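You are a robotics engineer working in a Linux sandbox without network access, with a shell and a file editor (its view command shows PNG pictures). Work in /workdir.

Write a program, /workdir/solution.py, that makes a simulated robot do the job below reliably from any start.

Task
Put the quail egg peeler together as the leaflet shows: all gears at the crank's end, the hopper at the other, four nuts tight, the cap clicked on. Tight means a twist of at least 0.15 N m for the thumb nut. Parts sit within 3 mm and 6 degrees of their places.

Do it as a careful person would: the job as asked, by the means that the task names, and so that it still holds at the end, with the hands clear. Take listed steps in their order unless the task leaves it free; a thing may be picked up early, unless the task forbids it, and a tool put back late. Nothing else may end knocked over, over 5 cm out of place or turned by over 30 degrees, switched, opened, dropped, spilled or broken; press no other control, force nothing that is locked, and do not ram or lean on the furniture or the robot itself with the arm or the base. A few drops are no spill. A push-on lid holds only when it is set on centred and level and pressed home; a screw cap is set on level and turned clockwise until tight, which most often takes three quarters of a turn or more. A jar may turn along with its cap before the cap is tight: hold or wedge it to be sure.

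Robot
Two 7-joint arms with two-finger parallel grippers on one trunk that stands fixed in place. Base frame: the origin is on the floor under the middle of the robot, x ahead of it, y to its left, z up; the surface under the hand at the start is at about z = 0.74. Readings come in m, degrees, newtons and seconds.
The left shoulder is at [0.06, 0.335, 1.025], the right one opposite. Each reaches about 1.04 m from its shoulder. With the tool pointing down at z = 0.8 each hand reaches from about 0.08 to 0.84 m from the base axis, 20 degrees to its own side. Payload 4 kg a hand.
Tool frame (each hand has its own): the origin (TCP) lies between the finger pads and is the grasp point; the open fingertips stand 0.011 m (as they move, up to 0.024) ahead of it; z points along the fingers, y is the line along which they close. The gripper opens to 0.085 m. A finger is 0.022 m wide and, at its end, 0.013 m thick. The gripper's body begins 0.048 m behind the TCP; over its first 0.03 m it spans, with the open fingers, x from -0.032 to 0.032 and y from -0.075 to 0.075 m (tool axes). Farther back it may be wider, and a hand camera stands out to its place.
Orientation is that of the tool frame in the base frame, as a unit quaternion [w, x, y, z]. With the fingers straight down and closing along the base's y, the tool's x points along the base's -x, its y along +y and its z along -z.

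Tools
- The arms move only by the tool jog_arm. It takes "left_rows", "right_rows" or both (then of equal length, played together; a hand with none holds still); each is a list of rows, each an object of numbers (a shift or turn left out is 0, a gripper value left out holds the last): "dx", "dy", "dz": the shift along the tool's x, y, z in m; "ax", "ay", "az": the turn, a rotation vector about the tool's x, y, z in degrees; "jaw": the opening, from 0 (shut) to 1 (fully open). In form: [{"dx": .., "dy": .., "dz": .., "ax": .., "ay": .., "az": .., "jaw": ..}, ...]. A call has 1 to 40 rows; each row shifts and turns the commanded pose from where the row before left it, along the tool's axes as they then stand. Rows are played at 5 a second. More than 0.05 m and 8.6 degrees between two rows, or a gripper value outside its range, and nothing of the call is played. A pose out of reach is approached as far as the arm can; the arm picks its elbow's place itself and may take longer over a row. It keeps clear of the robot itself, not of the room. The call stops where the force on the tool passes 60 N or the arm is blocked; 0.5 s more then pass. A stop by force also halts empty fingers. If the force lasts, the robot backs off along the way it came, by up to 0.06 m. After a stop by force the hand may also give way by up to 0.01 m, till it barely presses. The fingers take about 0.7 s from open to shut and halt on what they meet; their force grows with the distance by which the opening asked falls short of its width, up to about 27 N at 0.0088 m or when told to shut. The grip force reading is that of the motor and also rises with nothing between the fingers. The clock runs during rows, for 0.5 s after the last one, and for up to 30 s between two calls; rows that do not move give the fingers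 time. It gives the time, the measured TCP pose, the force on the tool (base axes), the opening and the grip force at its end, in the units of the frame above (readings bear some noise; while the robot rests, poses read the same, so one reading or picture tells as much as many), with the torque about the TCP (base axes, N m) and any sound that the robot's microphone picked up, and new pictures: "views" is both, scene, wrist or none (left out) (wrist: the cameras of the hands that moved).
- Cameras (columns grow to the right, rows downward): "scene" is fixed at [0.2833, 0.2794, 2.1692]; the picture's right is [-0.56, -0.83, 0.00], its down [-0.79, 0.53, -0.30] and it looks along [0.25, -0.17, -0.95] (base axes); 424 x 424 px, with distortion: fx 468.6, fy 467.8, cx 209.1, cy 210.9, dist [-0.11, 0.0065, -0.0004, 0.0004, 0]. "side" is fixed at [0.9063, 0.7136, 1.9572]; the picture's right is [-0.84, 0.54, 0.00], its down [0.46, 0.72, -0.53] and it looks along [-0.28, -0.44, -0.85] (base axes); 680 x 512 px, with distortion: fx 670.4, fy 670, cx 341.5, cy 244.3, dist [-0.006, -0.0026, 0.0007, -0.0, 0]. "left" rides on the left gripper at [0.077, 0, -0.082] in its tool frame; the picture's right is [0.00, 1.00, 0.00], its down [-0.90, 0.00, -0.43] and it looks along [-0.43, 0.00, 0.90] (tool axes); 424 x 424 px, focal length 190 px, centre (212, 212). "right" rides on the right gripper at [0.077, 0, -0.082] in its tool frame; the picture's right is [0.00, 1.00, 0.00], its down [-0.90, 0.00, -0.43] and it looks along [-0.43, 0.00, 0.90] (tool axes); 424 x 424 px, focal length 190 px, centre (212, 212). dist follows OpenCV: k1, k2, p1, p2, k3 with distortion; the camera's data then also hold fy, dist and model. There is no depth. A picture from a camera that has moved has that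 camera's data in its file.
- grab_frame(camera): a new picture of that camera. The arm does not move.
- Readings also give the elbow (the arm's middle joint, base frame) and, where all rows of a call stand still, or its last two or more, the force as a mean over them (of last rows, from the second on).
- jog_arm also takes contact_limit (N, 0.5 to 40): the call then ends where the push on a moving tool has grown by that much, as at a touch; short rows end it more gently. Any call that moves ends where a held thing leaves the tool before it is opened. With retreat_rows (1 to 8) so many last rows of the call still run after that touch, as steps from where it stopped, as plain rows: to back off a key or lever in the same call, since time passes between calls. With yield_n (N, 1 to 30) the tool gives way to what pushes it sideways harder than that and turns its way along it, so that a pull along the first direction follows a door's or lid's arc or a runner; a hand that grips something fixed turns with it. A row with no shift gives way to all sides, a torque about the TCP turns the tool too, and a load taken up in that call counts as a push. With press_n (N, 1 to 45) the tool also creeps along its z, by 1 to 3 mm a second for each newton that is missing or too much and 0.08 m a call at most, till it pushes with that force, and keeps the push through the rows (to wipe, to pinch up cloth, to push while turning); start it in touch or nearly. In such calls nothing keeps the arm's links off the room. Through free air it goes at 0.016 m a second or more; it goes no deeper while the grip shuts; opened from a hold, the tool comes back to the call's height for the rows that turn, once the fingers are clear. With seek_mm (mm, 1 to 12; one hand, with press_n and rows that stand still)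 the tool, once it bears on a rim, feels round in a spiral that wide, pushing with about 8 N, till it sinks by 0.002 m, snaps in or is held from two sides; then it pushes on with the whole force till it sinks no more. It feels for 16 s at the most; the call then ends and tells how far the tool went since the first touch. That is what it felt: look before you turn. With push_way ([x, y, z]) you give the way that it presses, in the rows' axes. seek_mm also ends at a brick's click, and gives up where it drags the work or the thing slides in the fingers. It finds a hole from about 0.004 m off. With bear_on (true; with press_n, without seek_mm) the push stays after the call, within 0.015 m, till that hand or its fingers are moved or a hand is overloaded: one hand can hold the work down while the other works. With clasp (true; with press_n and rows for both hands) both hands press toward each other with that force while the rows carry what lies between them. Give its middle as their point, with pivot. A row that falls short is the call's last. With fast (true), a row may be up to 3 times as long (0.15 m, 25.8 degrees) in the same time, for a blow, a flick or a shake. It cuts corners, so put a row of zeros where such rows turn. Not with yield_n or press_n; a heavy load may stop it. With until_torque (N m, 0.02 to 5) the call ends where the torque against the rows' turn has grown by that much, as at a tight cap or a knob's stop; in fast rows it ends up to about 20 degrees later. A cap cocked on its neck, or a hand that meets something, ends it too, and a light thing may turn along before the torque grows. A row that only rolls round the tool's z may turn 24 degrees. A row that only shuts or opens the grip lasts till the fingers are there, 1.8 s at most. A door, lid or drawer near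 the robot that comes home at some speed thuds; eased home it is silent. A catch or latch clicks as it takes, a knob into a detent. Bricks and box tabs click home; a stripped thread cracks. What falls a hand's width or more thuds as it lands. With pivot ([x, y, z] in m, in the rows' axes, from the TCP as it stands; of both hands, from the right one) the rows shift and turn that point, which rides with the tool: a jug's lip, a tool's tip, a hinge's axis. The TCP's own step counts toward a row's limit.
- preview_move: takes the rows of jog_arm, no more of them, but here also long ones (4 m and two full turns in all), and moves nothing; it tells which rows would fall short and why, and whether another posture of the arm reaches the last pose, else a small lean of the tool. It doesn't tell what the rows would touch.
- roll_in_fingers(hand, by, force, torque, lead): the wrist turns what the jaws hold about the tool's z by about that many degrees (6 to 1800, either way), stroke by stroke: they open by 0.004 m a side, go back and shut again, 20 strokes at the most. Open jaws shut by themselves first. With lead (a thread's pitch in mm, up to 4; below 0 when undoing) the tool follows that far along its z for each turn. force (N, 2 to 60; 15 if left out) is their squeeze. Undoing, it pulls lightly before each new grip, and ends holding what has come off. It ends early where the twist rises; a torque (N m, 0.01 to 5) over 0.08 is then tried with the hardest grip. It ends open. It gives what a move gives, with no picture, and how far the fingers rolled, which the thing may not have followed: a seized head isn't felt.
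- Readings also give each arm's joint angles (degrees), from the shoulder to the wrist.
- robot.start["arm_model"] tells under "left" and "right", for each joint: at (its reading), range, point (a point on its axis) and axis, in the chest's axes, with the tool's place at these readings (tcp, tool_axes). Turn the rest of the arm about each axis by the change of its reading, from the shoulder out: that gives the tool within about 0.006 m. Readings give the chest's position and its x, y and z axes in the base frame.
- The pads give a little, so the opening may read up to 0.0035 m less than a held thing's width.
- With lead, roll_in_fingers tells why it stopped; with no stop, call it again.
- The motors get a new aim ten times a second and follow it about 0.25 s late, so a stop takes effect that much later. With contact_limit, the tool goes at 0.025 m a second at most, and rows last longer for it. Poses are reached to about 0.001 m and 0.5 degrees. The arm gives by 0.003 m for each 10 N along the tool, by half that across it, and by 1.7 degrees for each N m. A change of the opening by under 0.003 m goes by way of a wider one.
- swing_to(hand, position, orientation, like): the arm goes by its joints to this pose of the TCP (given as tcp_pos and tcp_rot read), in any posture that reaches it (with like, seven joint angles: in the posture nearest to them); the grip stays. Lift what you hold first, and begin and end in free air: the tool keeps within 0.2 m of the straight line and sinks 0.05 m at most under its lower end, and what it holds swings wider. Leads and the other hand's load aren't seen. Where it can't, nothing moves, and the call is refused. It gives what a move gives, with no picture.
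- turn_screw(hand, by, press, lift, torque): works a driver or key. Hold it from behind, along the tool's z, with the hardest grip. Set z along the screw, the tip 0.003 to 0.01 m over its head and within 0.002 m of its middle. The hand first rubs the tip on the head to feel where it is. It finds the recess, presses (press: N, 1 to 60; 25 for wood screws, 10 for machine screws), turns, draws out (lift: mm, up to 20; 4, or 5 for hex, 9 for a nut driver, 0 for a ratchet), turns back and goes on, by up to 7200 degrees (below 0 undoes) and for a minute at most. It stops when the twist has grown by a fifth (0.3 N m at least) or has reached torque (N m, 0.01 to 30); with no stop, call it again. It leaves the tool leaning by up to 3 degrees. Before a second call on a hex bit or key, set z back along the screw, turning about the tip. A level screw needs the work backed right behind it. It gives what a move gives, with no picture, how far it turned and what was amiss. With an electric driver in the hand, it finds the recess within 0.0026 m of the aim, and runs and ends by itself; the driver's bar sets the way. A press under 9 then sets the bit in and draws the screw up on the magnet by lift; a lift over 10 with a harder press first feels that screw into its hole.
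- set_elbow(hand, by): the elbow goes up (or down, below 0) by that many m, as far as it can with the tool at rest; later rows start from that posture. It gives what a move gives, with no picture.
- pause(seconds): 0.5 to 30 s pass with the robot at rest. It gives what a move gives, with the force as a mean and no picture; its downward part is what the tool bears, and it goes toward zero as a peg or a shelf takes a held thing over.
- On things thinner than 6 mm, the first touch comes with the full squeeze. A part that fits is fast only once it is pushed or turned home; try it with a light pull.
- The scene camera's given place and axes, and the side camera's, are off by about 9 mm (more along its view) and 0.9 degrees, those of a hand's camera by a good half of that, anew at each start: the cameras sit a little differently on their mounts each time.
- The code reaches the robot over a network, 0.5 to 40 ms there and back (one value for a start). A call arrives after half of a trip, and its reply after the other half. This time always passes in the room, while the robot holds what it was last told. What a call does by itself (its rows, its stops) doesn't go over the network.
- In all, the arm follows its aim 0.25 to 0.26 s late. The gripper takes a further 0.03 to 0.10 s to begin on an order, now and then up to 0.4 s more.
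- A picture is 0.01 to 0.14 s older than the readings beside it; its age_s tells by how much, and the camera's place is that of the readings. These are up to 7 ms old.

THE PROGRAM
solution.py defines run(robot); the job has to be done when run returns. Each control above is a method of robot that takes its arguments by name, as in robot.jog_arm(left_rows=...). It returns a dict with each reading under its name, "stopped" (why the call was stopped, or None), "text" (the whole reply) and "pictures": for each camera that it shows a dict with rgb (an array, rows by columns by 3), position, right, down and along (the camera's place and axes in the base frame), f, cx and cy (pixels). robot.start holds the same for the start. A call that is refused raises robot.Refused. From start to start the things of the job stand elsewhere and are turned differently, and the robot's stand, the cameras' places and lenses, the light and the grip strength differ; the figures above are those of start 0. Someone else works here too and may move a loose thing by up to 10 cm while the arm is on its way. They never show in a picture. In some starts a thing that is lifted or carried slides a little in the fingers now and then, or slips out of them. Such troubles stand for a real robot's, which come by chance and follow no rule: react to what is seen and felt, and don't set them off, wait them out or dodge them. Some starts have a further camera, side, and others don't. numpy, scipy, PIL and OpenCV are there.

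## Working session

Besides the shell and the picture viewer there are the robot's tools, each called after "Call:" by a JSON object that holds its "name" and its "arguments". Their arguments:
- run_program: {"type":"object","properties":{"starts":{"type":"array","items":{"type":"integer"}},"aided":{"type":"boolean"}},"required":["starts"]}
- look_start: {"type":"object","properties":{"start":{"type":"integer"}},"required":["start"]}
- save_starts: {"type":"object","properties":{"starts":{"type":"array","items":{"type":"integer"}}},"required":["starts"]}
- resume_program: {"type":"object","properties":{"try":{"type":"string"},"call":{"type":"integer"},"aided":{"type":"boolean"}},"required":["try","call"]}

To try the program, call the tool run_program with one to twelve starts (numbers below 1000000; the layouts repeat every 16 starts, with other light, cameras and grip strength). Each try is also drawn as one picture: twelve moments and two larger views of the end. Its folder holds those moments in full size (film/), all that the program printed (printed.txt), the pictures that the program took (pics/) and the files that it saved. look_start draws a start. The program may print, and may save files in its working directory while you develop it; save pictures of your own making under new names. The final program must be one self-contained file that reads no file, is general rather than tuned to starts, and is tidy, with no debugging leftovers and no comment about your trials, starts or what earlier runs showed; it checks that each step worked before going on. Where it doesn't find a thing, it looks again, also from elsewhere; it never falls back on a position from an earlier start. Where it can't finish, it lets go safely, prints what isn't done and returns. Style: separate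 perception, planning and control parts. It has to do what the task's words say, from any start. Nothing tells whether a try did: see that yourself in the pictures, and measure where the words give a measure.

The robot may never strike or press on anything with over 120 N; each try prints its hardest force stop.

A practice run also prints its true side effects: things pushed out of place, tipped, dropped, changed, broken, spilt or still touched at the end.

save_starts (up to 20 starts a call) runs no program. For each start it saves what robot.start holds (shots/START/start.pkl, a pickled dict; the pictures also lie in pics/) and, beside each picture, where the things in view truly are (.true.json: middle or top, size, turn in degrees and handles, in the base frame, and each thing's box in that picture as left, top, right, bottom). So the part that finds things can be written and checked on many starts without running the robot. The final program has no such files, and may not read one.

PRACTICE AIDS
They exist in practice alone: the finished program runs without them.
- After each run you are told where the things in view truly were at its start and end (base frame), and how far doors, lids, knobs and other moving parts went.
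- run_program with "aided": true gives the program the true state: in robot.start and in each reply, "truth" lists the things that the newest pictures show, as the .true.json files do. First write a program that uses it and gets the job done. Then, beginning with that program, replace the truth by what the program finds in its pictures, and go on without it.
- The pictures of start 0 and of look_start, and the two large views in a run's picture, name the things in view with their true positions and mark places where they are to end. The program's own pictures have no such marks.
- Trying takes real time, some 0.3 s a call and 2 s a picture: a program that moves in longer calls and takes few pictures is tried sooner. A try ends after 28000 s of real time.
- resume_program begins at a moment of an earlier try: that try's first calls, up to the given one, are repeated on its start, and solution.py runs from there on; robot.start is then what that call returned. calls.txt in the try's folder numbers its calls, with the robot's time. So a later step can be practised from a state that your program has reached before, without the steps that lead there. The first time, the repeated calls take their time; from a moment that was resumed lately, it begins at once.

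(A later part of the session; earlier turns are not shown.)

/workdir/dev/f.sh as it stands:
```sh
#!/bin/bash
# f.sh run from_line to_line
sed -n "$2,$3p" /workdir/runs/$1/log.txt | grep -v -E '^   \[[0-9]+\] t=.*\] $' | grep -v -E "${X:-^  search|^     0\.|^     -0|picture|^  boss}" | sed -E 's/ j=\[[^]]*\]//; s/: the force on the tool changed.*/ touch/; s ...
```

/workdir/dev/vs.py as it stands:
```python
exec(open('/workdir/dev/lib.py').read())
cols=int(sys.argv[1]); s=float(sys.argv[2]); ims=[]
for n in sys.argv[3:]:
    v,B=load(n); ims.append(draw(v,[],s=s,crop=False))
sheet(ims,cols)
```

View /workdir/v/a.png

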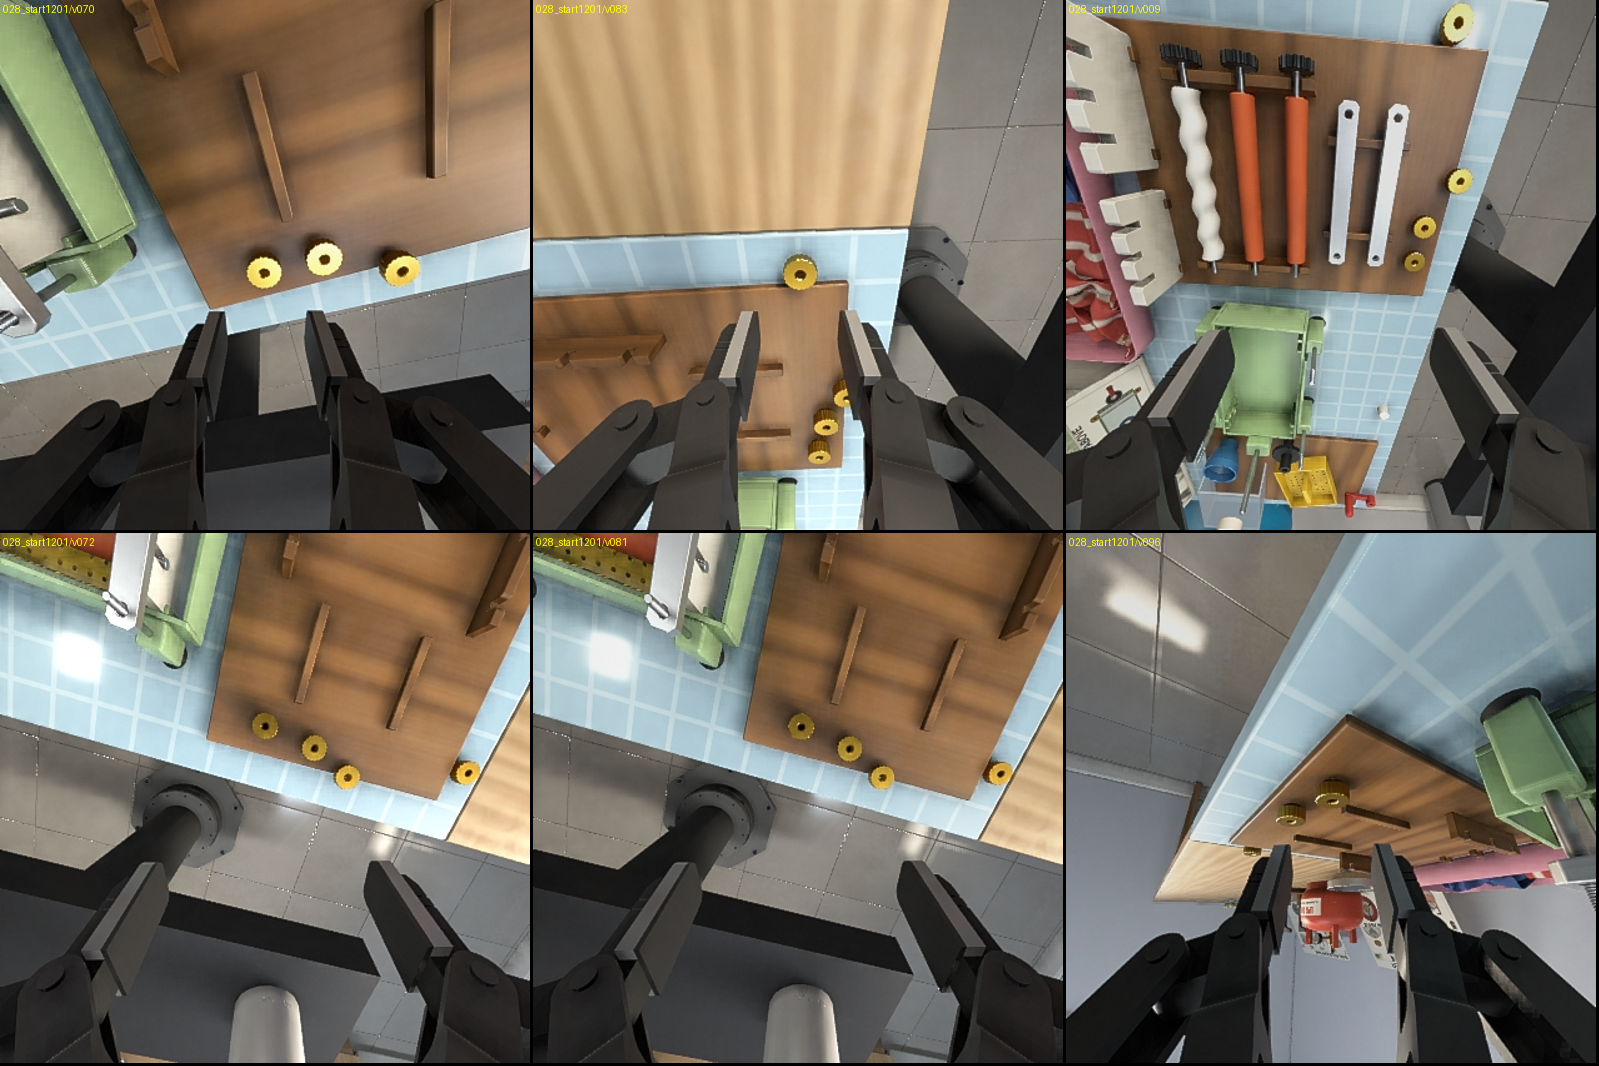

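```bash
cd /workdir; cat src/d_search.py
```

```text
def colouring(views, body, others=()):
    """The share of the body's visible skin that has its colour; small patches count for more."""
    shares = {}
    for view in views:
        points, colours = view.skin(body, others)
        pixels = view.project(body.place(view.tools)(points))[0]
        for colour in set(colours):
            spots = pixels[None, colours == colour]
            glare = 0.5 * (view.read(view.image, spots)[0].min(1) > 225) * (colour != BRASS)
            shares.setdefault(colour, []).extend(np.maximum(view.read(view.paint(colour, body.held), spots)[0], glare))
    weights = [len(s) ** 0.5 for s in shares.values()]
    unseen = 0.65 if body.kind == 'hood' and tilt_of(body) > 150 else 0.5  # only its ring has a colour
    return (unseen + sum(np.mean(s) * w for s, w in zip(shares.values(), weights))) / (1 + sum(weights))


def likeness(views, body, others=()):
    """How much the pictures look like the body at its place, from 0 to 1."""
    share, count = support(views, body, others)
    few = 0.03 * (len(body.shape.edges) + 2 * len(body.shape.limbs))
    share /= 0.88 if body.kind in ('worm', 'gear') else 1  # a thread or teeth make the outline wavy
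    return share * count / (count + few) * min(0.3 + 0.85 * colouring(views, body, others), 1)


def bleeding(views, body, others=()):
    """The share of the body's silhouette beyond which its colour goes on, as it does on a patch of something else."""
    shares = []
    for view in views:
        trace, (points, colours) = Trace(view, body, others), view.skin(body, others)
        points = points[colours == body.shape.colour]
        if trace.rim.sum() >= 3 and len(points) >= 3:
            pixels, normals = trace.lay()
            inner, outer = (view.read(view.image, spots[None])[0] + 8 for spots in (
                view.project(body.place(view.tools)(points))[0], (pixels + normals * 3.5)[trace.rim]))
            inner, outer = (np.c_[rgb / rgb.sum(1, keepdims=True) / 0.03, np.log(rgb.sum(1)) / 0.45]
                            for rgb in (inner, outer))
            shares.extend(np.exp(-((outer - np.median(inner, 0)) ** 2).sum(1) / 2))
    return np.mean(shares) if shares else 0.0


def merit(views, body, others=()):
    """The likeness of a loose body, lessened where it does not stand out from what is round it."""
    return likeness(views, body, others) * (1 - np.clip(bleeding(views, body, others) - 0.25, 0, 0.6))


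def confirmed(views, body, others):
    """Whether at least two views show the body, each on its own."""
    return sum(likeness([view], body, others) > POSSIBLE for view in views) >= 2


def boss_shows(views, nut, others):
    """The share of a boss's edges that show on the top of a nut that is taken to be upright."""
    twin = Body('nut', nut.pose @ NUT_FLIP, nut.parent)
    (share, count), (twin_share, twin_count) = (support(views, body, others) for body in (nut, twin))
    return (twin_share * twin_count - share * count) / max(twin_count - count, 5)


def settle_side(views, nut, others):
    """Settles, from close views, which side of a nut that lies about level is up."""
    if nut.pose.rot[2, 2] < 0:
        nut.pose = nut.pose @ NUT_FLIP
    if boss_shows(views, nut, others) > 0.33:
        nut.pose = nut.pose @ NUT_FLIP


def refit(views, body, others, slack, wide_slack=None, moves=(), margin=0.05, least=0.0):
    """Fits a body near its pose and, if that is not convincing, more freely and from the other poses to
    which some moves lead; these must be better by a margin and reach a least likeness. Returns its likeness."""
    before = body.pose
    fit(views, [body], [slack], others)
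    best = likeness(views, body, others), body.pose
    if wide_slack and best[0] < 0.8:
        bar = max(best[0] + margin, least)
        for move in [Pose(), *moves]:
            body.pose = before.turned(move.rot, before(body.shape.middle)).shifted(move.pos)
            fit(views, [body], [wide_slack], others, reaches=(8, 5, 3, 2))
            rating = likeness(views, body, others)
            if rating > bar:
                bar, best = rating, (rating, body.pose)
            if rating > 0.82:
                break
    rating, body.pose = best
    return rating


def fit_mount(views, housing):
    """Fits the housing and the mount of the camera that took some views of it, beginning at several
    depths of the mount. Returns how well the worst of the views then agrees."""
    hand, mounts, start = views[0].hand, views[0].mounts, housing.pose
    best = 0.0, start, Pose()
    for depth in (0, -10, 10):
        housing.pose, mounts[hand] = start, at(z=depth)
        for reaches in ((10, 7, 5, 3), (7, 5, 3, 2), (3, 2, 2)):
            fit(views, [housing], [(5, 5, 1, 0.3, 0.3, 2)], reaches=reaches, mount_slack=(5, 5, 8, 0.6, 0.6, 0.4))
        best = max(best, (min(support([v], housing)[0] for v in views), housing.pose, mounts[hand]), key=by_score)
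        if best[0] > 0.78:
            break
    agreement, housing.pose, mounts[hand] = best
    return agreement


def resting(kind, down, ground):
    """The pose of a thing that lies on the ground with one of its own directions pointing down."""
    rot = align(down, -Z)
    return Pose(Z * (ground - (SHAPES[kind].points @ rot[2]).min()), rot)


def tilt_of(body):
    return angle(body.pose.rot[:, 2], Z)


def is_level(body):
    return tilt_of(body) < 1.5


def nearest_rest(body):
    """The rank of the rest that is nearest to how a body lies, and its own direction that then points down."""
    down = -body.pose.rot[2]
    yaws = (heading(down),) if ROUND.get(body.kind) is Z else (0, 180) if body.kind in TWO_WAY else (0,)
    rests = [(rank, turn(Z, yaw) @ rest) for rank, rest in enumerate(RESTS.get(body.kind, [-Z])) for yaw in yaws]
    return min(rests, key=lambda rest: angle(rest[1], down))


def level(views, body, scene):
    """Sets a body to rest, and on its ground if that is near, unless the pictures speak against it."""
    if ROUND.get(body.kind) is X:
        axis = body.pose.rot[:, 0]
        across = unit(cross(Z, axis))
        body.pose = Pose(body.pose.pos, np.c_[axis, across, cross(axis, across)])
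    others, free, middle = scene.bodies(), body.pose, body.centre
    rating, down = likeness(views, body, others), free.rot @ nearest_rest(body)[1]

    def drop_to(height):
        return TABLE + height - body.pose(body.shape.points)[:, 2].min()

    if angle(down, -Z) < (25 if body.kind == 'bar' else 12):
        edge = scene.off_boards(middle)
        astride = abs(edge) < 0.6 * body.shape.radius and np.ptp(np.sign(scene.off_boards(free(body.shape.points))))
        body.pose = free.turned(align(down, -Z), middle)
        grounds = [BOARD + RACK.get(body.kind, 0), BOARD] if edge < 0.01 else []
        drops = [drop_to(height) for height in grounds + ([0] if edge > -0.01 else [])]
        drop = drops[0] if edge < -0.01 and drops[0] > -0.006 else min(drops, key=abs)
        grounded = -0.006 < drop < 0.012
        body.pose = body.pose.shifted(Z * drop * grounded)
        fit(views, [body], [(3, 3, 0.01 if grounded else 2, 0.001, 0.001, 3)], others)
        if likeness(views, body, others) > rating - (0.12 if grounded and not astride else 0.03):
            return
        body.pose = free
    drop, sight = min(drop_to(0), drop_to(BOARD), key=abs), middle - views[-1].camera.pos
    body.pose = free.shifted(sight * drop / sight[2])
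    if abs(drop) > 0.004 or likeness(views, body, others) < rating - 0.04:
        body.pose = free


def spread(items, count):
    """The indices of at most so many items, evenly spaced."""
    return np.linspace(0, len(items) - 1, min(count, len(items))).astype(int)


def edge_scores(trace, shifts, reach):
    """How well a trace lies on the picture's edges, within reach pixels, for each of some shifts of its body."""
    view, chosen = trace.view, spread(trace, 90)
    normals, weight = trace.lay()[1][chosen], trace.weights()[chosen]
    way = np.round(np.arctan2(normals[:, 1], normals[:, 0]) * 8 / math.pi).astype(int) % 8
    points = shifts[:, None] + trace.body.pose(trace.points[chosen])
    column, row = np.moveaxis(np.round(view.project(points)[0]).clip(0, view.size - 1).astype(int), 2, 0)
    return view.ridges(reach)[way, row, column] @ weight / weight.sum()


def chase(views, body, others):
    """Finds a body that has been shifted over the table, and perhaps turned. Returns its likeness."""
    start, shifts, options = body.pose, np.mgrid[-0.12:0.121:0.003, -0.12:0.121:0.003, :1].reshape(3, -1).T, []
    for yaw in range(-24, 25, 4):
        body.pose = start.turned(turn(Z, yaw))
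        traces = [Trace(view, body, others) for view in views]
        scores = sum((edge_scores(trace, shifts, 2) for trace in traces if len(trace)), np.zeros(len(shifts)))
        for _ in range(3):
            options.append((scores.max(), body.pose.shifted(shifts[scores.argmax()])))
            scores[norm(shifts - shifts[scores.argmax()]) < 0.012] = 0
    best = 0.0, start
    for _, body.pose in sorted(options, key=lambda option: -option[0])[:14]:
        fit(views, [body], [(8, 8, 0.3, 0.05, 0.05, 6)], others, reaches=(8, 5, 3, 2))
        best = max(best, (likeness(views, body, others), body.pose), key=by_score)
    rating, body.pose = best
    return rating


def scan(view, kind, rest, allowed, others, block=40, budget=100):
    """Slides and turns a resting thing through a view. Returns scores with their poses."""
    shape, eye = SHAPES[kind], view.camera.pos
    skin = shape.skin[shape.skin[:, 6] == shape.colour]
    rank = norm(skin[:, :3] - skin[:, :3].mean(0)) - 0.05 * skin[:, 3:6] @ rest.rot[2]
    anchor = rest(skin[rank.argmin(), :3])
    size = shape.radius * view.focal / max(eye[2] - anchor[2], 0.05)
    step, paint = int(np.clip(size / 16, 1.5, 6) + 0.5), view.paint(shape.colour)
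    upright = abs(rest.rot[2, 2]) > 0.99
    span = 1 if upright and ROUND.get(kind) is Z else 180 if upright and kind in TWO_WAY else 360
    yaws = np.arange(0, span, np.clip(110 * step / size, 5, 30))

    pixels = np.mgrid[:view.size[0]:step, :view.size[1]:step].reshape(2, -1).T
    pixels = pixels[cv2.dilate(paint, np.ones((3, 3)))[pixels[:, 1], pixels[:, 0]] > 0.6]
    for known in (b for b in others if b.kind in (kind, 'basket', 'plate') and not b.held):
        corners, depths = view.project(known.place()(known.shape.points))
        if depths.min() > 0.02:
            pixels = pixels[beyond(cv2.convexHull(np.float32(corners))[:, 0], pixels) > 3]
    rays = view.rays(pixels)
    spots = eye + rays * (anchor[2] - eye[2]) / np.minimum(rays[:, 2:], -1e-3)
    keep = (rays[:, 2] < -0.45) & allowed(spots)
    keep[keep] = view.sees(spots[keep], [b for b in others if b.kind not in ('board', 'hood')])
    cells, spots = pixels[keep] // block @ [1, 100], spots[keep]
    inner = rest(skin[spread(skin, 20), :3]) - anchor
    ways = np.array([turn(Z, t) @ X for t in range(0, 360, 30)])
    outer = (rest(shape.points) - anchor)[(rest(shape.points) @ ways.T).argmax(0)] + ways * 0.008
    outer = np.r_[outer, (outer + np.roll(outer, 1, 0)) / 2] * [1, 1, 0]

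    def tints(places, probes):
        return view.read(paint, view.project(places[:, None] + probes)[0]).mean(1)

    options = []
    for cell, yaw in itertools.product(np.unique(cells), yaws):
        places, spin = spots[cells == cell], turn(Z, yaw)
        some = places[spread(places, 90)]
        options.append(((tints(some, inner @ spin.T) - 0.5 * tints(some, outer @ spin.T)).max(), places, spin))
    found = []
    for _, places, spin in sorted(options, key=lambda o: -o[0])[:budget]:
        tint = tints(places, inner @ spin.T)
        places, tint = places[tint > 0.45], tint[tint > 0.45]
        if not len(places):
            continue
        middle = places.mean(0)
        trace = Trace(view, Body(kind, Pose(middle - spin @ (anchor - rest.pos), spin @ rest.rot)), ())
        if len(trace) < 8:
            continue
        scores = edge_scores(trace, places - middle, step) * np.sqrt(tint) * trace.share ** 0.3
        found.append((scores.max(), trace.body.pose.shifted(places[scores.argmax()] - middle)))
    return found


def alike(kind, a, b, distance, degrees):
    """Whether two poses of a kind of thing look the same, within some bounds."""
    middle, axis = SHAPES[kind].middle, ROUND.get(kind)
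    if axis is not None:
        turned = angle(a.rot @ axis, b.rot @ axis)
    else:
        turned = min(a.gap(b @ at(yaw=yaw))[1] for yaw in ((0, 180) if kind in TWO_WAY else (0,)))
    return norm(a(middle) - b(middle)) < distance and turned < degrees


def coincides(body, others):
    """Whether the body would share its room with another one."""
    points = body.place()(body.shape.skin[:, :3] - body.shape.skin[:, 3:6] * 2 * MM)
    for other in others:
        if other is not body and other.kind != 'board' and not other.held:
            inside = other.shape.depths(other.place().inv()(points)).min(1) < 0
            twin = other.kind == body.kind and alike(body.kind, body.pose, other.place(), 0.015, 181)
            if inside.mean() > 0.12 or twin:
                return True
    return False


def search(views, kind, allowed, others, count=1, witnesses=(), down=-Z, height=BOARD):
    """The bodies of a kind that the views show where allowed, about a height over the table: best first,
    each with its merit. The witnesses are further views in which they are fitted and judged."""
    slack = (8, 8, 3, 1, 1, 6) if kind == 'housing' else (6, 6, 5, 3, 3, 6) if height <= BOARD else (8, 8, 10, 8, 8, 8)
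    guesses, rest = [], resting(kind, down, TABLE + height)
    for view in views:
        taken = []
        for score, pose in sorted(scan(view, kind, rest, allowed, others), key=by_score, reverse=True):
            if len(taken) < 2 * count + 4 and not any(alike(kind, pose, p, 0.012, 15) for _, p in taken):
                taken.append((score, pose))
        guesses += taken
    rated, views = [], list(views) + list(witnesses)
    for _, pose in sorted(guesses, key=lambda g: -g[0]):
        body, plain = Body(kind, pose), [b for rating, b in rated if rating > PLAIN]
        if len(rated) >= (3 + count if len(plain) >= count else 10 + 5 * count):
            break
        if not (coincides(body, plain) or any(alike(kind, pose, b.pose, 0.008, 8) and r > 0.6 for r, b in rated)):
            fit(views, [body], [slack], others, reaches=(8, 5, 3, 2))
            rated.append((merit(views, body, others), body))
    best = []
    for rating, body in sorted(rated, key=lambda r: -r[0]):
        if not coincides(body, list(others) + [b for _, b in best]):
            best.append((rating, body))
    return best


def find_boards(views, cell=0.004):
    """The two boards: oblongs of their size with wood inside and none around them."""
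    x, y = np.meshgrid(np.arange(0.15, 1.05, cell), np.arange(-0.7, 0.8, cell))
    grid = np.stack([x, y, np.full(x.shape, TABLE + BOARD)], -1)
    wood = np.zeros(x.shape, np.float32)
    for view in views:
        pixels = view.project(grid)[0]
        seen = ((pixels > 0) & (pixels < view.size - 1)).all(2) & (view.rays(pixels)[..., 2] < -0.5)
        wood = np.maximum(wood, view.read(view.paint(WOOD), pixels) * seen)
    u, v = np.mgrid[-60:61, -60:61][::-1] * cell
    scores, yaws = [], range(-90, 90, 2)
    for yaw in yaws:
        local = np.stack([u, v, 0 * u], -1) @ turn(Z, yaw)
        beyond = (np.abs(local) - SHAPES['board'].high)[..., :2].max(2)
        inside, border, around = beyond < 0, (beyond < 0) & (beyond > -0.02), (beyond > 0.002) & (beyond < 0.02)
        kernel = inside / inside.sum() + border / border.sum() - 3 * around / around.sum()
        scores.append(cv2.filter2D(wood, -1, kernel.astype(np.float32), borderType=cv2.BORDER_CONSTANT))
    scores, boards = np.array(scores), []
    while len(boards) < 2 and scores.max() > 0.4:
        k, row, column = np.unravel_index(scores.argmax(), scores.shape)
        boards.append(Body('board', Pose((x[row, column], y[row, column], TABLE), turn(Z, yaws[k]))))
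        scores[:, np.hypot(x - x[row, column], y - y[row, column]) < 0.3] = 0
    return boards


def outline_of(*placed):
    """The convex outline, seen from above, of some shapes with their poses."""
    return cv2.convexHull(np.float32(np.concatenate([pose(shape.points)[:, :2] for shape, pose in placed])))[:, 0]


def beyond(outline, points):
    """How far points lie outside a convex outline (below 0: inside)."""
    normals = unit((np.roll(outline, -1, 0) - outline)[:, ::-1] * [1, -1])
    normals *= np.sign(((outline - outline.mean(0)) * normals).sum(1))[:, None]
    return (np.asarray(points)[..., :2] @ normals.T - (outline * normals).sum(1)).max(-1)


class Scene:
    """What is known of the things on the table."""

    def __init__(self):
        self.housing, self.boards, self.rails, self.parts, self.bench = None, [], None, [], None

    def bodies(self, *without):
        return [b for b in [self.housing] + self.boards + self.parts if b is not None and b not in without]

    def standing(self, *without):
        """All that may be in the way of a hand."""
        return [b for b in self.bodies(*without) + [self.rails] if b is not None and not b.held]

    def loose(self, kind=None):
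        return [b for b in self.parts if b.parent is None and kind in (None, b.kind)]

    def fitted(self, kind):
        return [b for b in self.parts if b.parent is self.housing and b.kind == kind]

    def off_boards(self, points):
        """How far points lie outside the nearer board (below 0: over it)."""
        return np.min([beyond(outline_of((b.shape, b.pose)), points) for b in self.boards], axis=0)

    def mark_bench(self):
        """Outlines the stretch of the table that is sure to be there, since things stand on it."""
        points = [b.pose(b.shape.points) for b in self.boards] + [[b.centre] for b in self.loose()]
        self.bench = cv2.convexHull(np.float32(np.concatenate(points)[:, :2]))[:, 0]

    def mark_rails(self):
        """Puts the rails on the board, and the way round, that suits the shafts or the rails' last place."""
        shafts = self.loose('roller') + self.loose('worm')
        marks = [self.rails.pose(RACK_MIDDLE)] if self.rails else [shaft.pose.pos for shaft in shafts]
        self.rails = Body('rails', min((board.pose @ at(yaw=yaw) for board in self.boards for yaw in (0, 180)),
                                       key=lambda pose: sum(norm(pose(RACK_MIDDLE) - mark) for mark in marks)))

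    def piles(self, height):
        """A test for the places where things reach up to a height over the table, so that a part may lie there."""
        outlines = [outline_of((b.shape, b.place())) for b in self.standing()
                    if b.place()(b.shape.points)[:, 2].max() > TABLE + height - 0.013]
        return lambda points: np.min([beyond(outline, points) for outline in outlines], axis=0) < 0.01

    def behind(self, points):
        """How far points lie behind the boards, where other things stand."""
        return points[..., 0] - max(b.pose(b.shape.points)[:, 0].max() for b in self.boards)

    def near_bench(self, margin):
        """A test for the places on the bench, within a margin before or beside it, or a third as far behind it."""
        return lambda points: (beyond(self.bench, points) < margin) & (self.behind(points) < margin / 3)
```

```bash
cd /workdir; g() { W=230 X='^  search|^     0\.|^     -0|watch_h' dev/f.sh 028_start$1 $2 $3 | grep -v '^      ' | awk '/picture/{p=$3; next} {print p, $0}' | cut -c1-190; }; echo 1206; g 1206 498 530; echo 1207; g 1207 532 546; g 1207 975 1022;  echo 1208; g 1208 812 875; echo 1204; g 1204 278 297
```

```text
1206
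v062   refit nut 0.82 n=35 in hand moved [-0.1,0.2,-0.2] [0,0,0] 
v063   refit nut 0.80 n=35 in hand moved [-0.2,0.3,0.2] [0,0.1,0] 
v063    [253] t=535.2 11 r [412.8,172.4,865.0] w=24.0 F=[0.7,-2.0,-0.8] Tz=0.0 stopped in row 6 (right hand) touch
v063   feel: True off [-0.3,0.6,9.3] [85.4,-68.5,96.3] yaw -135.0 tilt [0.3,0]
v063    [254] t=552.8 2 r [410.8,170.5,856.8] w=23.2 F=[-2.0,7.2,7.6] Tz=-0.26 the right tool went since the first touch: [-0.0025,-0.0016,-0.002]
v063   feel: False off [0.2,-2.0,1.8] [44.1,-132.7,-1.0] yaw -164.3 tilt [0.4,-0.1]
v063 PRINT While fitting the nut: the nut slides down its stud,so it is upside down.
v063   assignment [415.4,-40.6,745.7] yaw -172.9 tilt [1.3,-47.0] right cost 8.8 grip [-7.0,0,29.0] tilt 20 skew 0
v063   righting [415.4,-40.6,745.7] yaw -178.4 tilt [1.3,-47.0] right cost 6.6 grip [-13.0,0,25.0] tilt 39 skew 0 -> [630.0,-120.0,750.6] yaw 135.0 tilt [-14.1,-14.1] world tilts 8 19
v064   refit nut 0.85 n=50 [414.1,-41.4,746.0] yaw -178.4 tilt [1.2,-48.7] moved [-1.5,-0.7,0.1] [-0.1,-1.7,-0.1] 
v064   refine nut 0.83 [413.9,-41.4,745.8] yaw -178.6 tilt [1.0,-47.0] 
v064   feel: False off [1.9,0.9,-1.7] 
1207
 TASK 10 fitting the nut (8,) after call 219 t=514 wall 03:54:46
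   assignment [528.7,-487.1,740.0] yaw 179.7 tilt [0,0] right cost 0.9 grip [0,0,27.0] tilt 0 skew 0
v067   refit nut 0.87 n=41 [529.4,-487.0,740.0] yaw 179.7 tilt [0,0] moved [0.7,0.1,0] [0,0,0] 
v067   refine nut 0.86 [529.4,-487.0,740.0] yaw 179.7 tilt [0,0] 
v067   feel: False off [0.3,-0.1,0.7] 
v067 PRINT While fitting the nut: the fingers did not close on the nut as planned.
   assignment [545.9,-71.7,740.0] yaw -0.9 tilt [0,0] right cost 4.4 grip [-4.0,0,29.0] tilt 10 skew 0
v126   refit cap 0.86 n=37 [545.5,-72.0,740.0] yaw -0.9 tilt [0,0] moved [-0.4,-0.3,0] [0,0,0] 
v126   refine cap 0.85 [545.5,-72.0,740.0] yaw -0.9 tilt [0,0] 
v126   feel: False off [0.5,0.4,-0.6] 
v127   refit cap 0.36 n=23 in hand moved [-0.3,-0.1,0.1] [0,0,0] 
v127    [473] t=1349.3 14 r [540.7,-244.1,776.5] w=17.6 F=[0.3,-0.3,1.0] Tz=0.01 stopped in row 13 (right hand) touch
v127   feel: True off [-0.2,-0.1,4.3] [191.5,-108.7,8.2] yaw 174.1 tilt [0,-0.1]
v127 PRINT While fitting the cap: the cap is not made out in the fingers.
v127   assignment [540.0,-240.0,748.0] yaw 90.0 tilt [0,0] right cost 0.8 grip [0,0,27.0] tilt 0 skew 0
v128   refit cap 0.76 n=37 [540.7,-240.4,748.0] yaw 90.0 tilt [0,0] moved [0.7,-0.4,0] [0,0,0] 
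v128   refine cap 0.76 [540.7,-240.4,748.0] yaw 90.0 tilt [0,0] 
v128   feel: False off [1.4,0.9,0.2] 
v129   refit cap 0.73 n=21 in hand moved [-0.1,-0.1,0.3] [0,0,0] 
v130   refit cap 0.70 n=21 in hand moved [0.4,0,0.1] [0,0,0] 
v130    [489] t=1371.2 13 r [641.4,-161.9,891.3] w=17.4 F=[0,0.2,-0.3] Tz=0.03 stopped in row 11 (right hand) touch
v130   feel: True off [-0.2,-0.1,5.0] [124.1,-0.3,124.0] yaw 179.9 tilt [-0.2,0]
v130    [492] t=1375.8 5 r [641.2,-162.3,890.0] w=17.4 F=[-3.1,-1.1,10.1] Tz=-0.03 heard: snap
1208
   feel: False off [0.1,0.6,-1.2] 
v104   refit crank 0.76 n=49 in hand moved [1.5,0,0.4] [0,0.1,0.2] 
v105   refit crank 0.78 n=52 in hand moved [0.3,-0.1,-0.2] [0,0.1,0.2] 
v105    [440] t=1156.7 21 l [407.9,207.7,906.7] w=18.2 F=[3.3,0.1,-1.2] Tz=0.06 stopped in row 7 (left hand) touch
v105   feel: True off [0.4,0.9,22.1] [123.9,-0.9,127.3] yaw 0.0 tilt [0.1,0.3]
v105    [441] t=1176.0 2 l [409.7,212.6,882.8] w=18.2 F=[3.3,0,8.0] Tz=0.08 the left tool went since the first touch: [0.0019,0.0052,-0.0036]
v106   refit crank 0.86 n=95 [123.1,-0.6,107.8] yaw -6.7 tilt [-1.5,4.5] moved [0.4,-1.2,-2.2] [-1.7,4.4,-6.6] 
v108   refit crank 0.89 n=183 [123.3,-0.2,108.3] yaw -6.6 tilt [-1.3,4.7] moved [0.3,0.4,0.5] [0.2,0.2,0.1] 
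v108 PRINT While fitting the crank: the crank does not sit in its place.
v108   assignment [453.2,179.8,848.4] yaw 142.2 tilt [-1.3,-4.6] left cost 1.2 grip [0,0,27.0] tilt 0 skew 0
v109   refit crank 0.86 n=88 [453.1,179.3,849.6] yaw 142.8 tilt [-2.6,-4.4] moved [-0.2,-0.3,0.9] [-1.3,0.2,0.6] 
v109   refine crank 0.86 [453.1,179.3,849.6] yaw 142.8 tilt [-2.6,-4.4] 
v109   feel: False off [0.3,1.6,-0.4] 
v110   refit crank 0.73 n=61 in hand moved [-0.1,0.8,-0.1] [0,0,-0.1] 
v111   refit crank 0.75 n=62 in hand moved [0,0.7,-0.1] [0,0,-0.1] 
v111    [463] t=1207.8 21 l [453.8,180.1,898.6] w=21.1 F=[0.1,0.2,1.1] Tz=0.02 stopped in row 5 (left hand) touch
v111   feel: True off [1.7,-0.6,26.8] [122.3,-0.4,131.8] yaw 0.3 tilt [0,0]
v111    [464] t=1213.9 2 l [452.4,181.0,876.4] w=21.1 F=[-0.3,-0.1,0.9] Tz=0.01 the left tool went since the first touch: [-0.0011,0.0009,-0.0225] | stopped in row 2 (left hand): it sank and
v112   refit crank 0.75 n=88 [124.0,-0.1,108.1] yaw 0.1 tilt [0.1,0.1] moved [0.3,0.6,0] [0.1,0.1,0.1] 
v112 TASK 26 fitting the cap (16,) after call 467 t=1217 wall 04:16:13
v112   assignment [514.5,296.7,740.0] yaw -50.6 tilt [0,0] left cost 6.2 grip [0,0,34.0] tilt 0 skew 0
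1204
v031 TASK 2 fitting the basket (0,) after call 74 t=256 wall 03:50:01
v031   assignment [597.3,378.2,748.0] yaw 88.5 tilt [0,0] left cost 2.7 grip [0,0,32.0] tilt 0 skew 0
v032   refit basket 0.84 n=164 [596.8,378.1,747.9] yaw 88.4 tilt [0,0] moved [-0.5,-0.1,-0.1] [0,0,-0.1] 
v032   refine basket 0.84 [596.8,378.2,748.0] yaw 88.4 tilt [0,0] 
v032   feel: False off [1.2,0.1,0.1] 
v032    [82] t=273.5 15 l [597.1,306.3,931.7] w=0.1 F=[0.4,-3.5,0.2] Tz=0.01 stopped in row 8 (left hand): the held thing left the tool; the commanded pose is now the measured one
v032 PRINT While fitting the basket: the basket has left the fingers.
```

```bash
cd /workdir; export OMP_NUM_THREADS=1; g() { W=230 X='^  search|^     0\.|^     -0|watch_h' dev/f.sh 028_start$1 $2 $3 | grep -v '^      ' | awk '/picture/{p=$3; next} {print p, $0}' | cut -c1-190; }; echo 1206; g 1206 488 498; sed -n 512,518p runs/028_start1206/log.txt | cut -c1-300; g 1206 640 790 | grep -v refit; echo 1207; sed -n 539,544p runs/028_start1207/log.txt | cut -c1-200; g 1207 544 640 | grep -v refit; python dev/vs.py 3 1.25 028_start1206/v061 028_start1206/v063 028_start1207/v067 028_start1207/v068 028_start1207/v127 028_start1207/v129
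```

```text
1206
 TASK 12 fitting the nut (9,) after call 239 t=514 wall 03:56:31
   assignment [417.9,-208.5,748.0] yaw 0.1 tilt [0,0] right cost 1.8 grip [2.0,-3.0,29.0] tilt 10 skew 0
v061   refit nut 0.87 n=42 [418.1,-208.8,748.0] yaw 0.1 tilt [0,0] moved [0.2,-0.3,0] [0,0,0] 
v061   refine nut 0.87 [418.1,-208.8,748.0] yaw 0.1 tilt [0,0] 
v061   feel: False off [-1.6,-2.3,-0.4] 
   [254] t=552.8 2 r [410.8, 170.5, 856.8] w=23.2 F=[-2.0, 7.2, 7.6] Tz=-0.26 j=[72, 62, 60, 61, -58, 88, -42] the right tool went since the first touch: [-0.0025, -0.0016, -0.002]
   [255] t=556.9 17 r [457.2, 232.0, 778.4] w=23.2 F=[-0.6, -0.7, -0.8] Tz=-0.02 j=[67, 74, 60, 45, -66, 84, -73] 
   [256] t=557.9 2 r [453.0, 236.4, 790.0] w=23.2 F=[-1.1, -0.8, 0.0] Tz=0.02 j=[67, 73, 59, 44, -66, 85, -74] 
   [257] t=561.2 14 r [453.2, 234.4, 767.8] w=23.2 F=[-0.1, -0.2, -0.4] Tz=-0.01 j=[67, 74, 58, 46, -66, 83, -73] 
  feel: False off [0.2, -2.0, 1.8] [44.1, -132.7, -1.0] yaw -164.3 tilt [0.4, -0.1]
   [258] t=562.1 1 r [453.5, 234.1, 767.7] w=31.3 F=[-0.5, 1.0, 0.0] Tz=0.0 j=[67, 74, 58, 46, -66, 83, -73] 
   [259] t=564.0 7 r [459.5, 227.7, 836.4] w=31.3 F=[-0.1, -0.8, 0.5] Tz=0.0 j=[66, 70, 60, 43, -65, 89, -75] 
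   feel: False off [1.7,-0.4,1.4] 
    [326] t=826.5 roll_in_fingers l [405.7,168.2,850.7] w=36.2 F=[0.2,0.5,0] Tz=0.02 fingers rolled: 22.0 | strokes: 2 | stopped: the twist at the wrist rose to the torque asked for
v079 TASK 16 fitting the nut (10,) after call 327 t=826 wall 04:05:28
v079   assignment [630.5,-118.8,748.0] yaw 0.8 tilt [0,0] left cost 1.0 grip [-3.0,1.0,29.0] tilt 10 skew 0
v080   refine nut 0.81 [631.5,-118.1,748.0] yaw 0.8 tilt [0,0] 
v080   feel: False off [-1.1,1.3,-1.2] 
v082    [341] t=849.2 10 l [573.9,38.4,857.7] w=23.9 F=[0,-0.2,0.5] Tz=0.01 stopped in row 9 (left hand) touch
v082   feel: True off [-0.6,-0.3,2.8] [-84.4,68.2,89.8] yaw 179.7 tilt [-0.3,0]
v083 TASK 17 running a nut down (10,) after call 344 t=852 wall 04:06:02
v084   feel: False off [-1.6,0.6,-0.5] 
v085 TASK 18 fitting the nut (11,) after call 355 t=925 wall 04:08:10
v085   assignment [450.0,240.0,754.0] yaw 15.0 tilt [0,180.0] None
v085   righting [450.0,240.0,754.0] yaw -15.0 tilt [0,180.0] right cost 20.2 grip [-5.0,0,-14.0] tilt 177 skew 0 -> [690.0,173.0,755.7] yaw -90.0 tilt [-110.0,0] world tilts 3 67
v086   refine nut 0.59 [451.7,236.4,754.0] yaw -14.2 tilt [-46.7,173.8] 
v086   feel: False off [0.5,-0.6,0] 
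v086    [364] t=965.2 14 r [689.6,159.1,761.8] w=23.1 F=[0,0.3,0.8] Tz=-0.05 stopped in row 14 (right hand) touch
v086   feel: True off [3.6,-0.4,-0.2] [-199.7,-60.1,12.8] yaw 87.6 tilt [110.3,-4.5]
v089   boss 0.01
v089   refine nut 0.93 [689.3,189.8,740.0] yaw 0.1 tilt [0,0] 
v089   refine nut 0.72 [695.4,191.4,745.8] yaw -168.6 tilt [8.0,-46.3] 
v089   boss 0.72
v089   refine nut 0.71 [528.9,-108.1,754.0] yaw 179.9 tilt [179.1,16.5] 
v089   refine nut 0.69 [683.0,189.8,755.5] yaw 179.3 tilt [0.2,138.4] 
v089   make_out nut near [690.0,180.0] [689.3,189.8,740.0] yaw 0.1 tilt [0,0] 
v089   assignment [689.3,189.8,740.0] yaw 0.1 tilt [0,0] left cost 0.2 grip [0,0,27.0] tilt 0 skew 0
v090   refine nut 0.90 [689.4,189.6,740.0] yaw 0.1 tilt [0,0] 
v090   feel: False off [1.0,0,0.9] 
v092    [390] t=1015.3 10 l [574.7,175.2,858.4] w=23.0 F=[0.3,-1.0,0.2] Tz=0.02 stopped in row 8 (left hand) touch
v092   feel: True off [0.1,-0.1,3.0] [-85.0,-67.8,90.1] yaw -179.9 tilt [0.2,-0.3]
v093 TASK 19 tightening a nut (11,) after call 393 t=1018 wall 04:10:01
v094   feel: False off [0.8,-1.7,-0.8] 
1207
   [223] t=529.2 8 r [529.7, -487.1, 767.9] w=36.7 F=[-0.1, 0.6, -0.5] Tz=-0.01 j=[-7, 46, 18, 97, -19, 40, -40] 
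  feel: False off [0.3, -0.1, 0.7] 
   [224] t=530.3 1 r [529.7, -487.1, 767.9] w=0.0 F=[-0.6, 0.6, -0.1] Tz=0.0 j=[-7, 46, 18, 97, -19, 40, -40] 
   [225] t=531.4 1 r [529.7, -487.1, 767.9] w=36.7 F=[-0.5, -0.3, 0.6] Tz=0.01 j=[-7, 46, 18, 97, -19, 40, -40] 
   [226] t=533.4 7 r [529.0, -486.3, 838.1] w=36.7 F=[-0.6, -0.9, -0.1] Tz=-0.01 j=[-6, 39, 21, 94, -16, 50, -43] 
PRINT While fitting the nut: the fingers did not close on the nut as planned.
 PRINT While fitting the nut: the fingers did not close on the nut as planned.
v070   boss 0.03
v070   refine nut 0.87 [458.6,-532.3,740.0] yaw 3.6 tilt [0,0] 
v070   refine nut 0.67 [462.4,-537.6,745.8] yaw 121.8 tilt [-40.5,-23.9] 
v070   refine nut 0.59 [449.9,-537.1,751.6] yaw -60.2 tilt [-44.8,78.1] 
v070   boss 0.03
v070   refine nut 0.87 [458.6,-532.3,740.0] yaw -175.7 tilt [0,0] 
v073   boss 0.05
v073   refine nut 0.85 [458.5,-532.3,740.0] yaw 0.2 tilt [0,0] 
v073   boss 0.07
v073   refine nut 0.86 [458.6,-532.3,740.0] yaw 21.1 tilt [0,0] 
v073   refine nut 0.60 [447.7,-536.3,751.6] yaw 106.1 tilt [-24.9,86.5] 
v073   boss 0.05
v073   refine nut 0.85 [458.6,-532.3,740.0] yaw -178.9 tilt [0,0] 
v073   make_out nut near [529.0,-487.0] [458.6,-532.3,740.0] yaw 21.1 tilt [0,0] 
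v073   assignment [458.6,-532.3,740.0] yaw 21.1 tilt [0,0] right cost 0.7 grip [0,0,27.0] tilt 0 skew 0
v074   refine nut 0.85 [459.1,-532.7,740.0] yaw 21.1 tilt [0,0] 
v074   feel: False off [0.5,0.4,-0.7] 
v076    [252] t=601.7 10 r [706.8,-116.0,856.5] w=22.9 F=[0.6,-0.4,-1.0] Tz=-0.01 stopped in row 8 (right hand) touch
v076   feel: True off [-0.1,0.1,3.7] [84.9,67.8,90.7] yaw 149.9 tilt [-0.1,0]
v077 TASK 11 running a nut down (8,) after call 255 t=605 wall 03:56:53
v078   feel: False off [-0.5,1.1,-0.9] 
```

View /workdir/v/a.png

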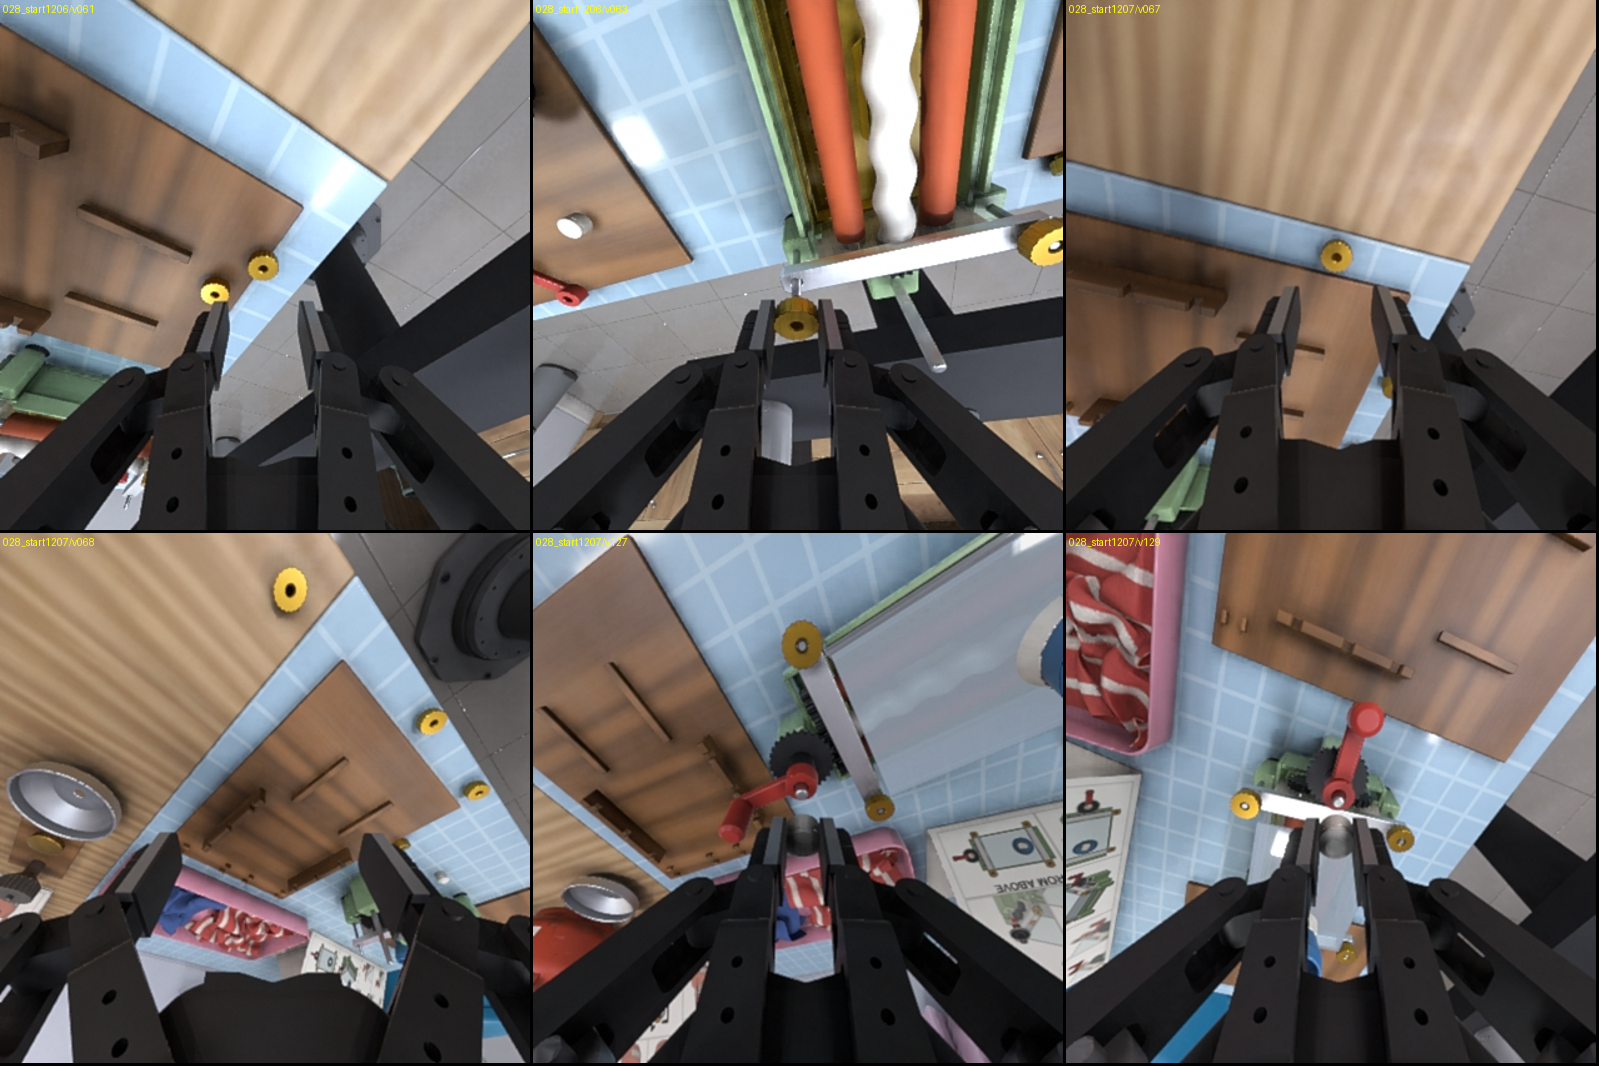

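```bash
cd /workdir; for k in cap nut crank gear hopper hood bar worm roller plate basket; do echo $k $(cat runs/02[4-8]_*/log.txt | grep "refit $k .* in hand" | awk '{print $3}' | sort -n | awk '{a[NR]=$1} END{print "n="NR, a[1],a[2],a[3],a[4],a[5],"median",a[int(NR/2)]}'); done; grep -l 'slides down' runs/*/log.txt; for f in $(grep -l 'slides down' runs/*/log.txt); do grep -B14 'slides down' $f | grep 'feel\|since' | cut -c1-200; echo; done; echo nut depths; cat runs/02[2-8]_*/log.txt | grep -E 'feel: (True|False) off .*\[-?8[3-7]\.[0-9], -?6[6-9]\.[0-9], [0-9.]+\]' | sed -E 's/.*feel: (\w+).*, ([0-9.]+)\] yaw.*/\2 \1/' | sort -n | awk '{printf "%s%s ", $1, substr($2,1,1)}' | cut -c1-400; grep -n 'POSSIBLE *[,=]' src/*.py | head -3; grep -n -A32 'def paint' src/c_vision.py
```

```text
cap n=47 0.36 0.43 0.43 0.45 0.45 median 0.69
nut n=196 0.59 0.61 0.62 0.63 0.63 median 0.78
crank n=50 0.60 0.62 0.63 0.64 0.65 median 0.75
gear n=50 0.55 0.59 0.62 0.62 0.63 median 0.74
hopper n=44 0.48 0.50 0.51 0.51 0.52 median 0.68
hood n=46 0.66 0.68 0.68 0.68 0.72 median 0.78
bar n=116 0.63 0.69 0.71 0.71 0.73 median 0.81
worm n=46 0.52 0.53 0.54 0.57 0.57 median 0.68
roller n=108 0.70 0.71 0.72 0.73 0.73 median 0.79
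plate n=98 0.64 0.66 0.68 0.68 0.69 median 0.79
basket n=50 0.70 0.73 0.75 0.75 0.75 median 0.81
runs/028_start1206/log.txt
  feel: True off [-0.3, 0.6, 9.3] [85.4, -68.5, 96.3] yaw -135.0 tilt [0.3, -0.0]
   [254] t=552.8 2 r [410.8, 170.5, 856.8] w=23.2 F=[-2.0, 7.2, 7.6] Tz=-0.26 j=[72, 62, 60, 61, -58, 88, -42] the right tool went since the first touch: [-0.0025, -0.0016, -0.002]
  feel: False off [0.2, -2.0, 1.8] [44.1, -132.7, -1.0] yaw -164.3 tilt [0.4, -0.1]

nut depths
89.1T 89.2T 89.3T 89.3T 89.4T 89.6T 89.6T 89.6T 89.6T 89.6T 89.7T 89.7T 89.8T 89.8T 89.8T 89.8T 89.8T 89.8T 89.8T 89.8T 89.8T 89.9F 89.9T 89.9T 89.9T 89.9T 89.9T 90.0F 90.0T 90.0T 90.0T 90.0T 90.0T 90.0T 90.0T 90.0T 90.0T 90.0T 90.0T 90.0T 90.0T 90.0T 90.1T 90.1T 90.1T 90.1T 90.1T 90.1T 90.1T 90.1T 90.1T 90.2T 90.2T 90.2T 90.2T 90.2T 90.2T 90.2T 90.2T 90.2T 90.2T 90.3T 90.3T 90.3T 90.3T 90.3T 90.3
src/c_vision.py:15:POSSIBLE, CONVINCING, SURE, PLAIN = 0.4, 0.55, 0.68, 0.77
106:    def paint(self, colour, shaded=False):
107-        """A layer that tells how well each pixel goes with a colour, from 0 to 1."""
108-        if (colour, shaded) not in self.layers:
109-            hue, sat, value = np.moveaxis(cv2.cvtColor(self.image / 255, cv2.COLOR_RGB2HSV), 2, 0)
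110-            hues, sats, values = PAINTS[colour]
111-            off = [(np.abs(wrap(hue - np.mean(hues))) - np.ptp(hues) / 2) * np.maximum(sat - 0.06, 0) / 2.5,
112-                   np.maximum(sats[0] - sat, sat - sats[1]) / 0.06,
113-                   np.maximum(values[0] * (0.5 if shaded else 1) - value, value - values[1]) / 0.08]
114-            layer = np.exp(-sum(np.maximum(o, 0) ** 2 for o in off) / 2)
115-            if colour == BRASS:  # it shines almost white, but never far from a golden patch
116-                layer = np.maximum(layer, 0.8 * (self.image.min(2) > 225))
117-                layer = layer * cv2.dilate(self.paint(GOLD), np.ones((15, 15)))
118-            self.layers[colour, shaded] = layer.astype(np.float32)
119-        return self.layers[colour, shaded]
120-
121-    def ridges(self, reach):
122-        """Eight layers that tell how clear an edge of each direction is within reach pixels."""
123-        if ('ridges', reach) not in self.layers:
124-            gx, gy = (cv2.Sobel(self.image, cv2.CV_32F, *order) / 8 for order in ((1, 0), (0, 1)))
125-            total, layers = (gx * gx + gy * gy).sum(2) + 1e-3, []
126-            for t in np.arange(8) * math.pi / 8:
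127-                energy = ((gx * math.cos(t) + gy * math.sin(t)) ** 2).sum(2)
128-                clear = np.minimum(np.sqrt(energy) / 9, 1) * (energy / total) ** 3
129-                layers.append(sum(cv2.dilate(clear, np.ones((2 * r + 1, 2 * r + 1))) for r in (reach // 2, reach)) / 2)
130-            self.layers['ridges', reach] = np.array(layers)
131-        return self.layers['ridges', reach]
132-
133-    def skin(self, body, others):
134-        """The skin samples of a body that the view shows: points in the body's frame, and colours."""
135-        pose, skin = body.place(self.tools), body.shape.skin
136-        eye = pose.inv()(self.camera.pos)
137-        skin = skin[((unit(eye - skin[:, :3]) * skin[:, 3:6]).sum(1) > 0.25) & (skin[:, 6] != CLEAR)]
138-        skin = skin[self.sees(pose(skin[:, :3] + skin[:, 3:6] * MM), [body] + [b for b in others if b is not body])]
```

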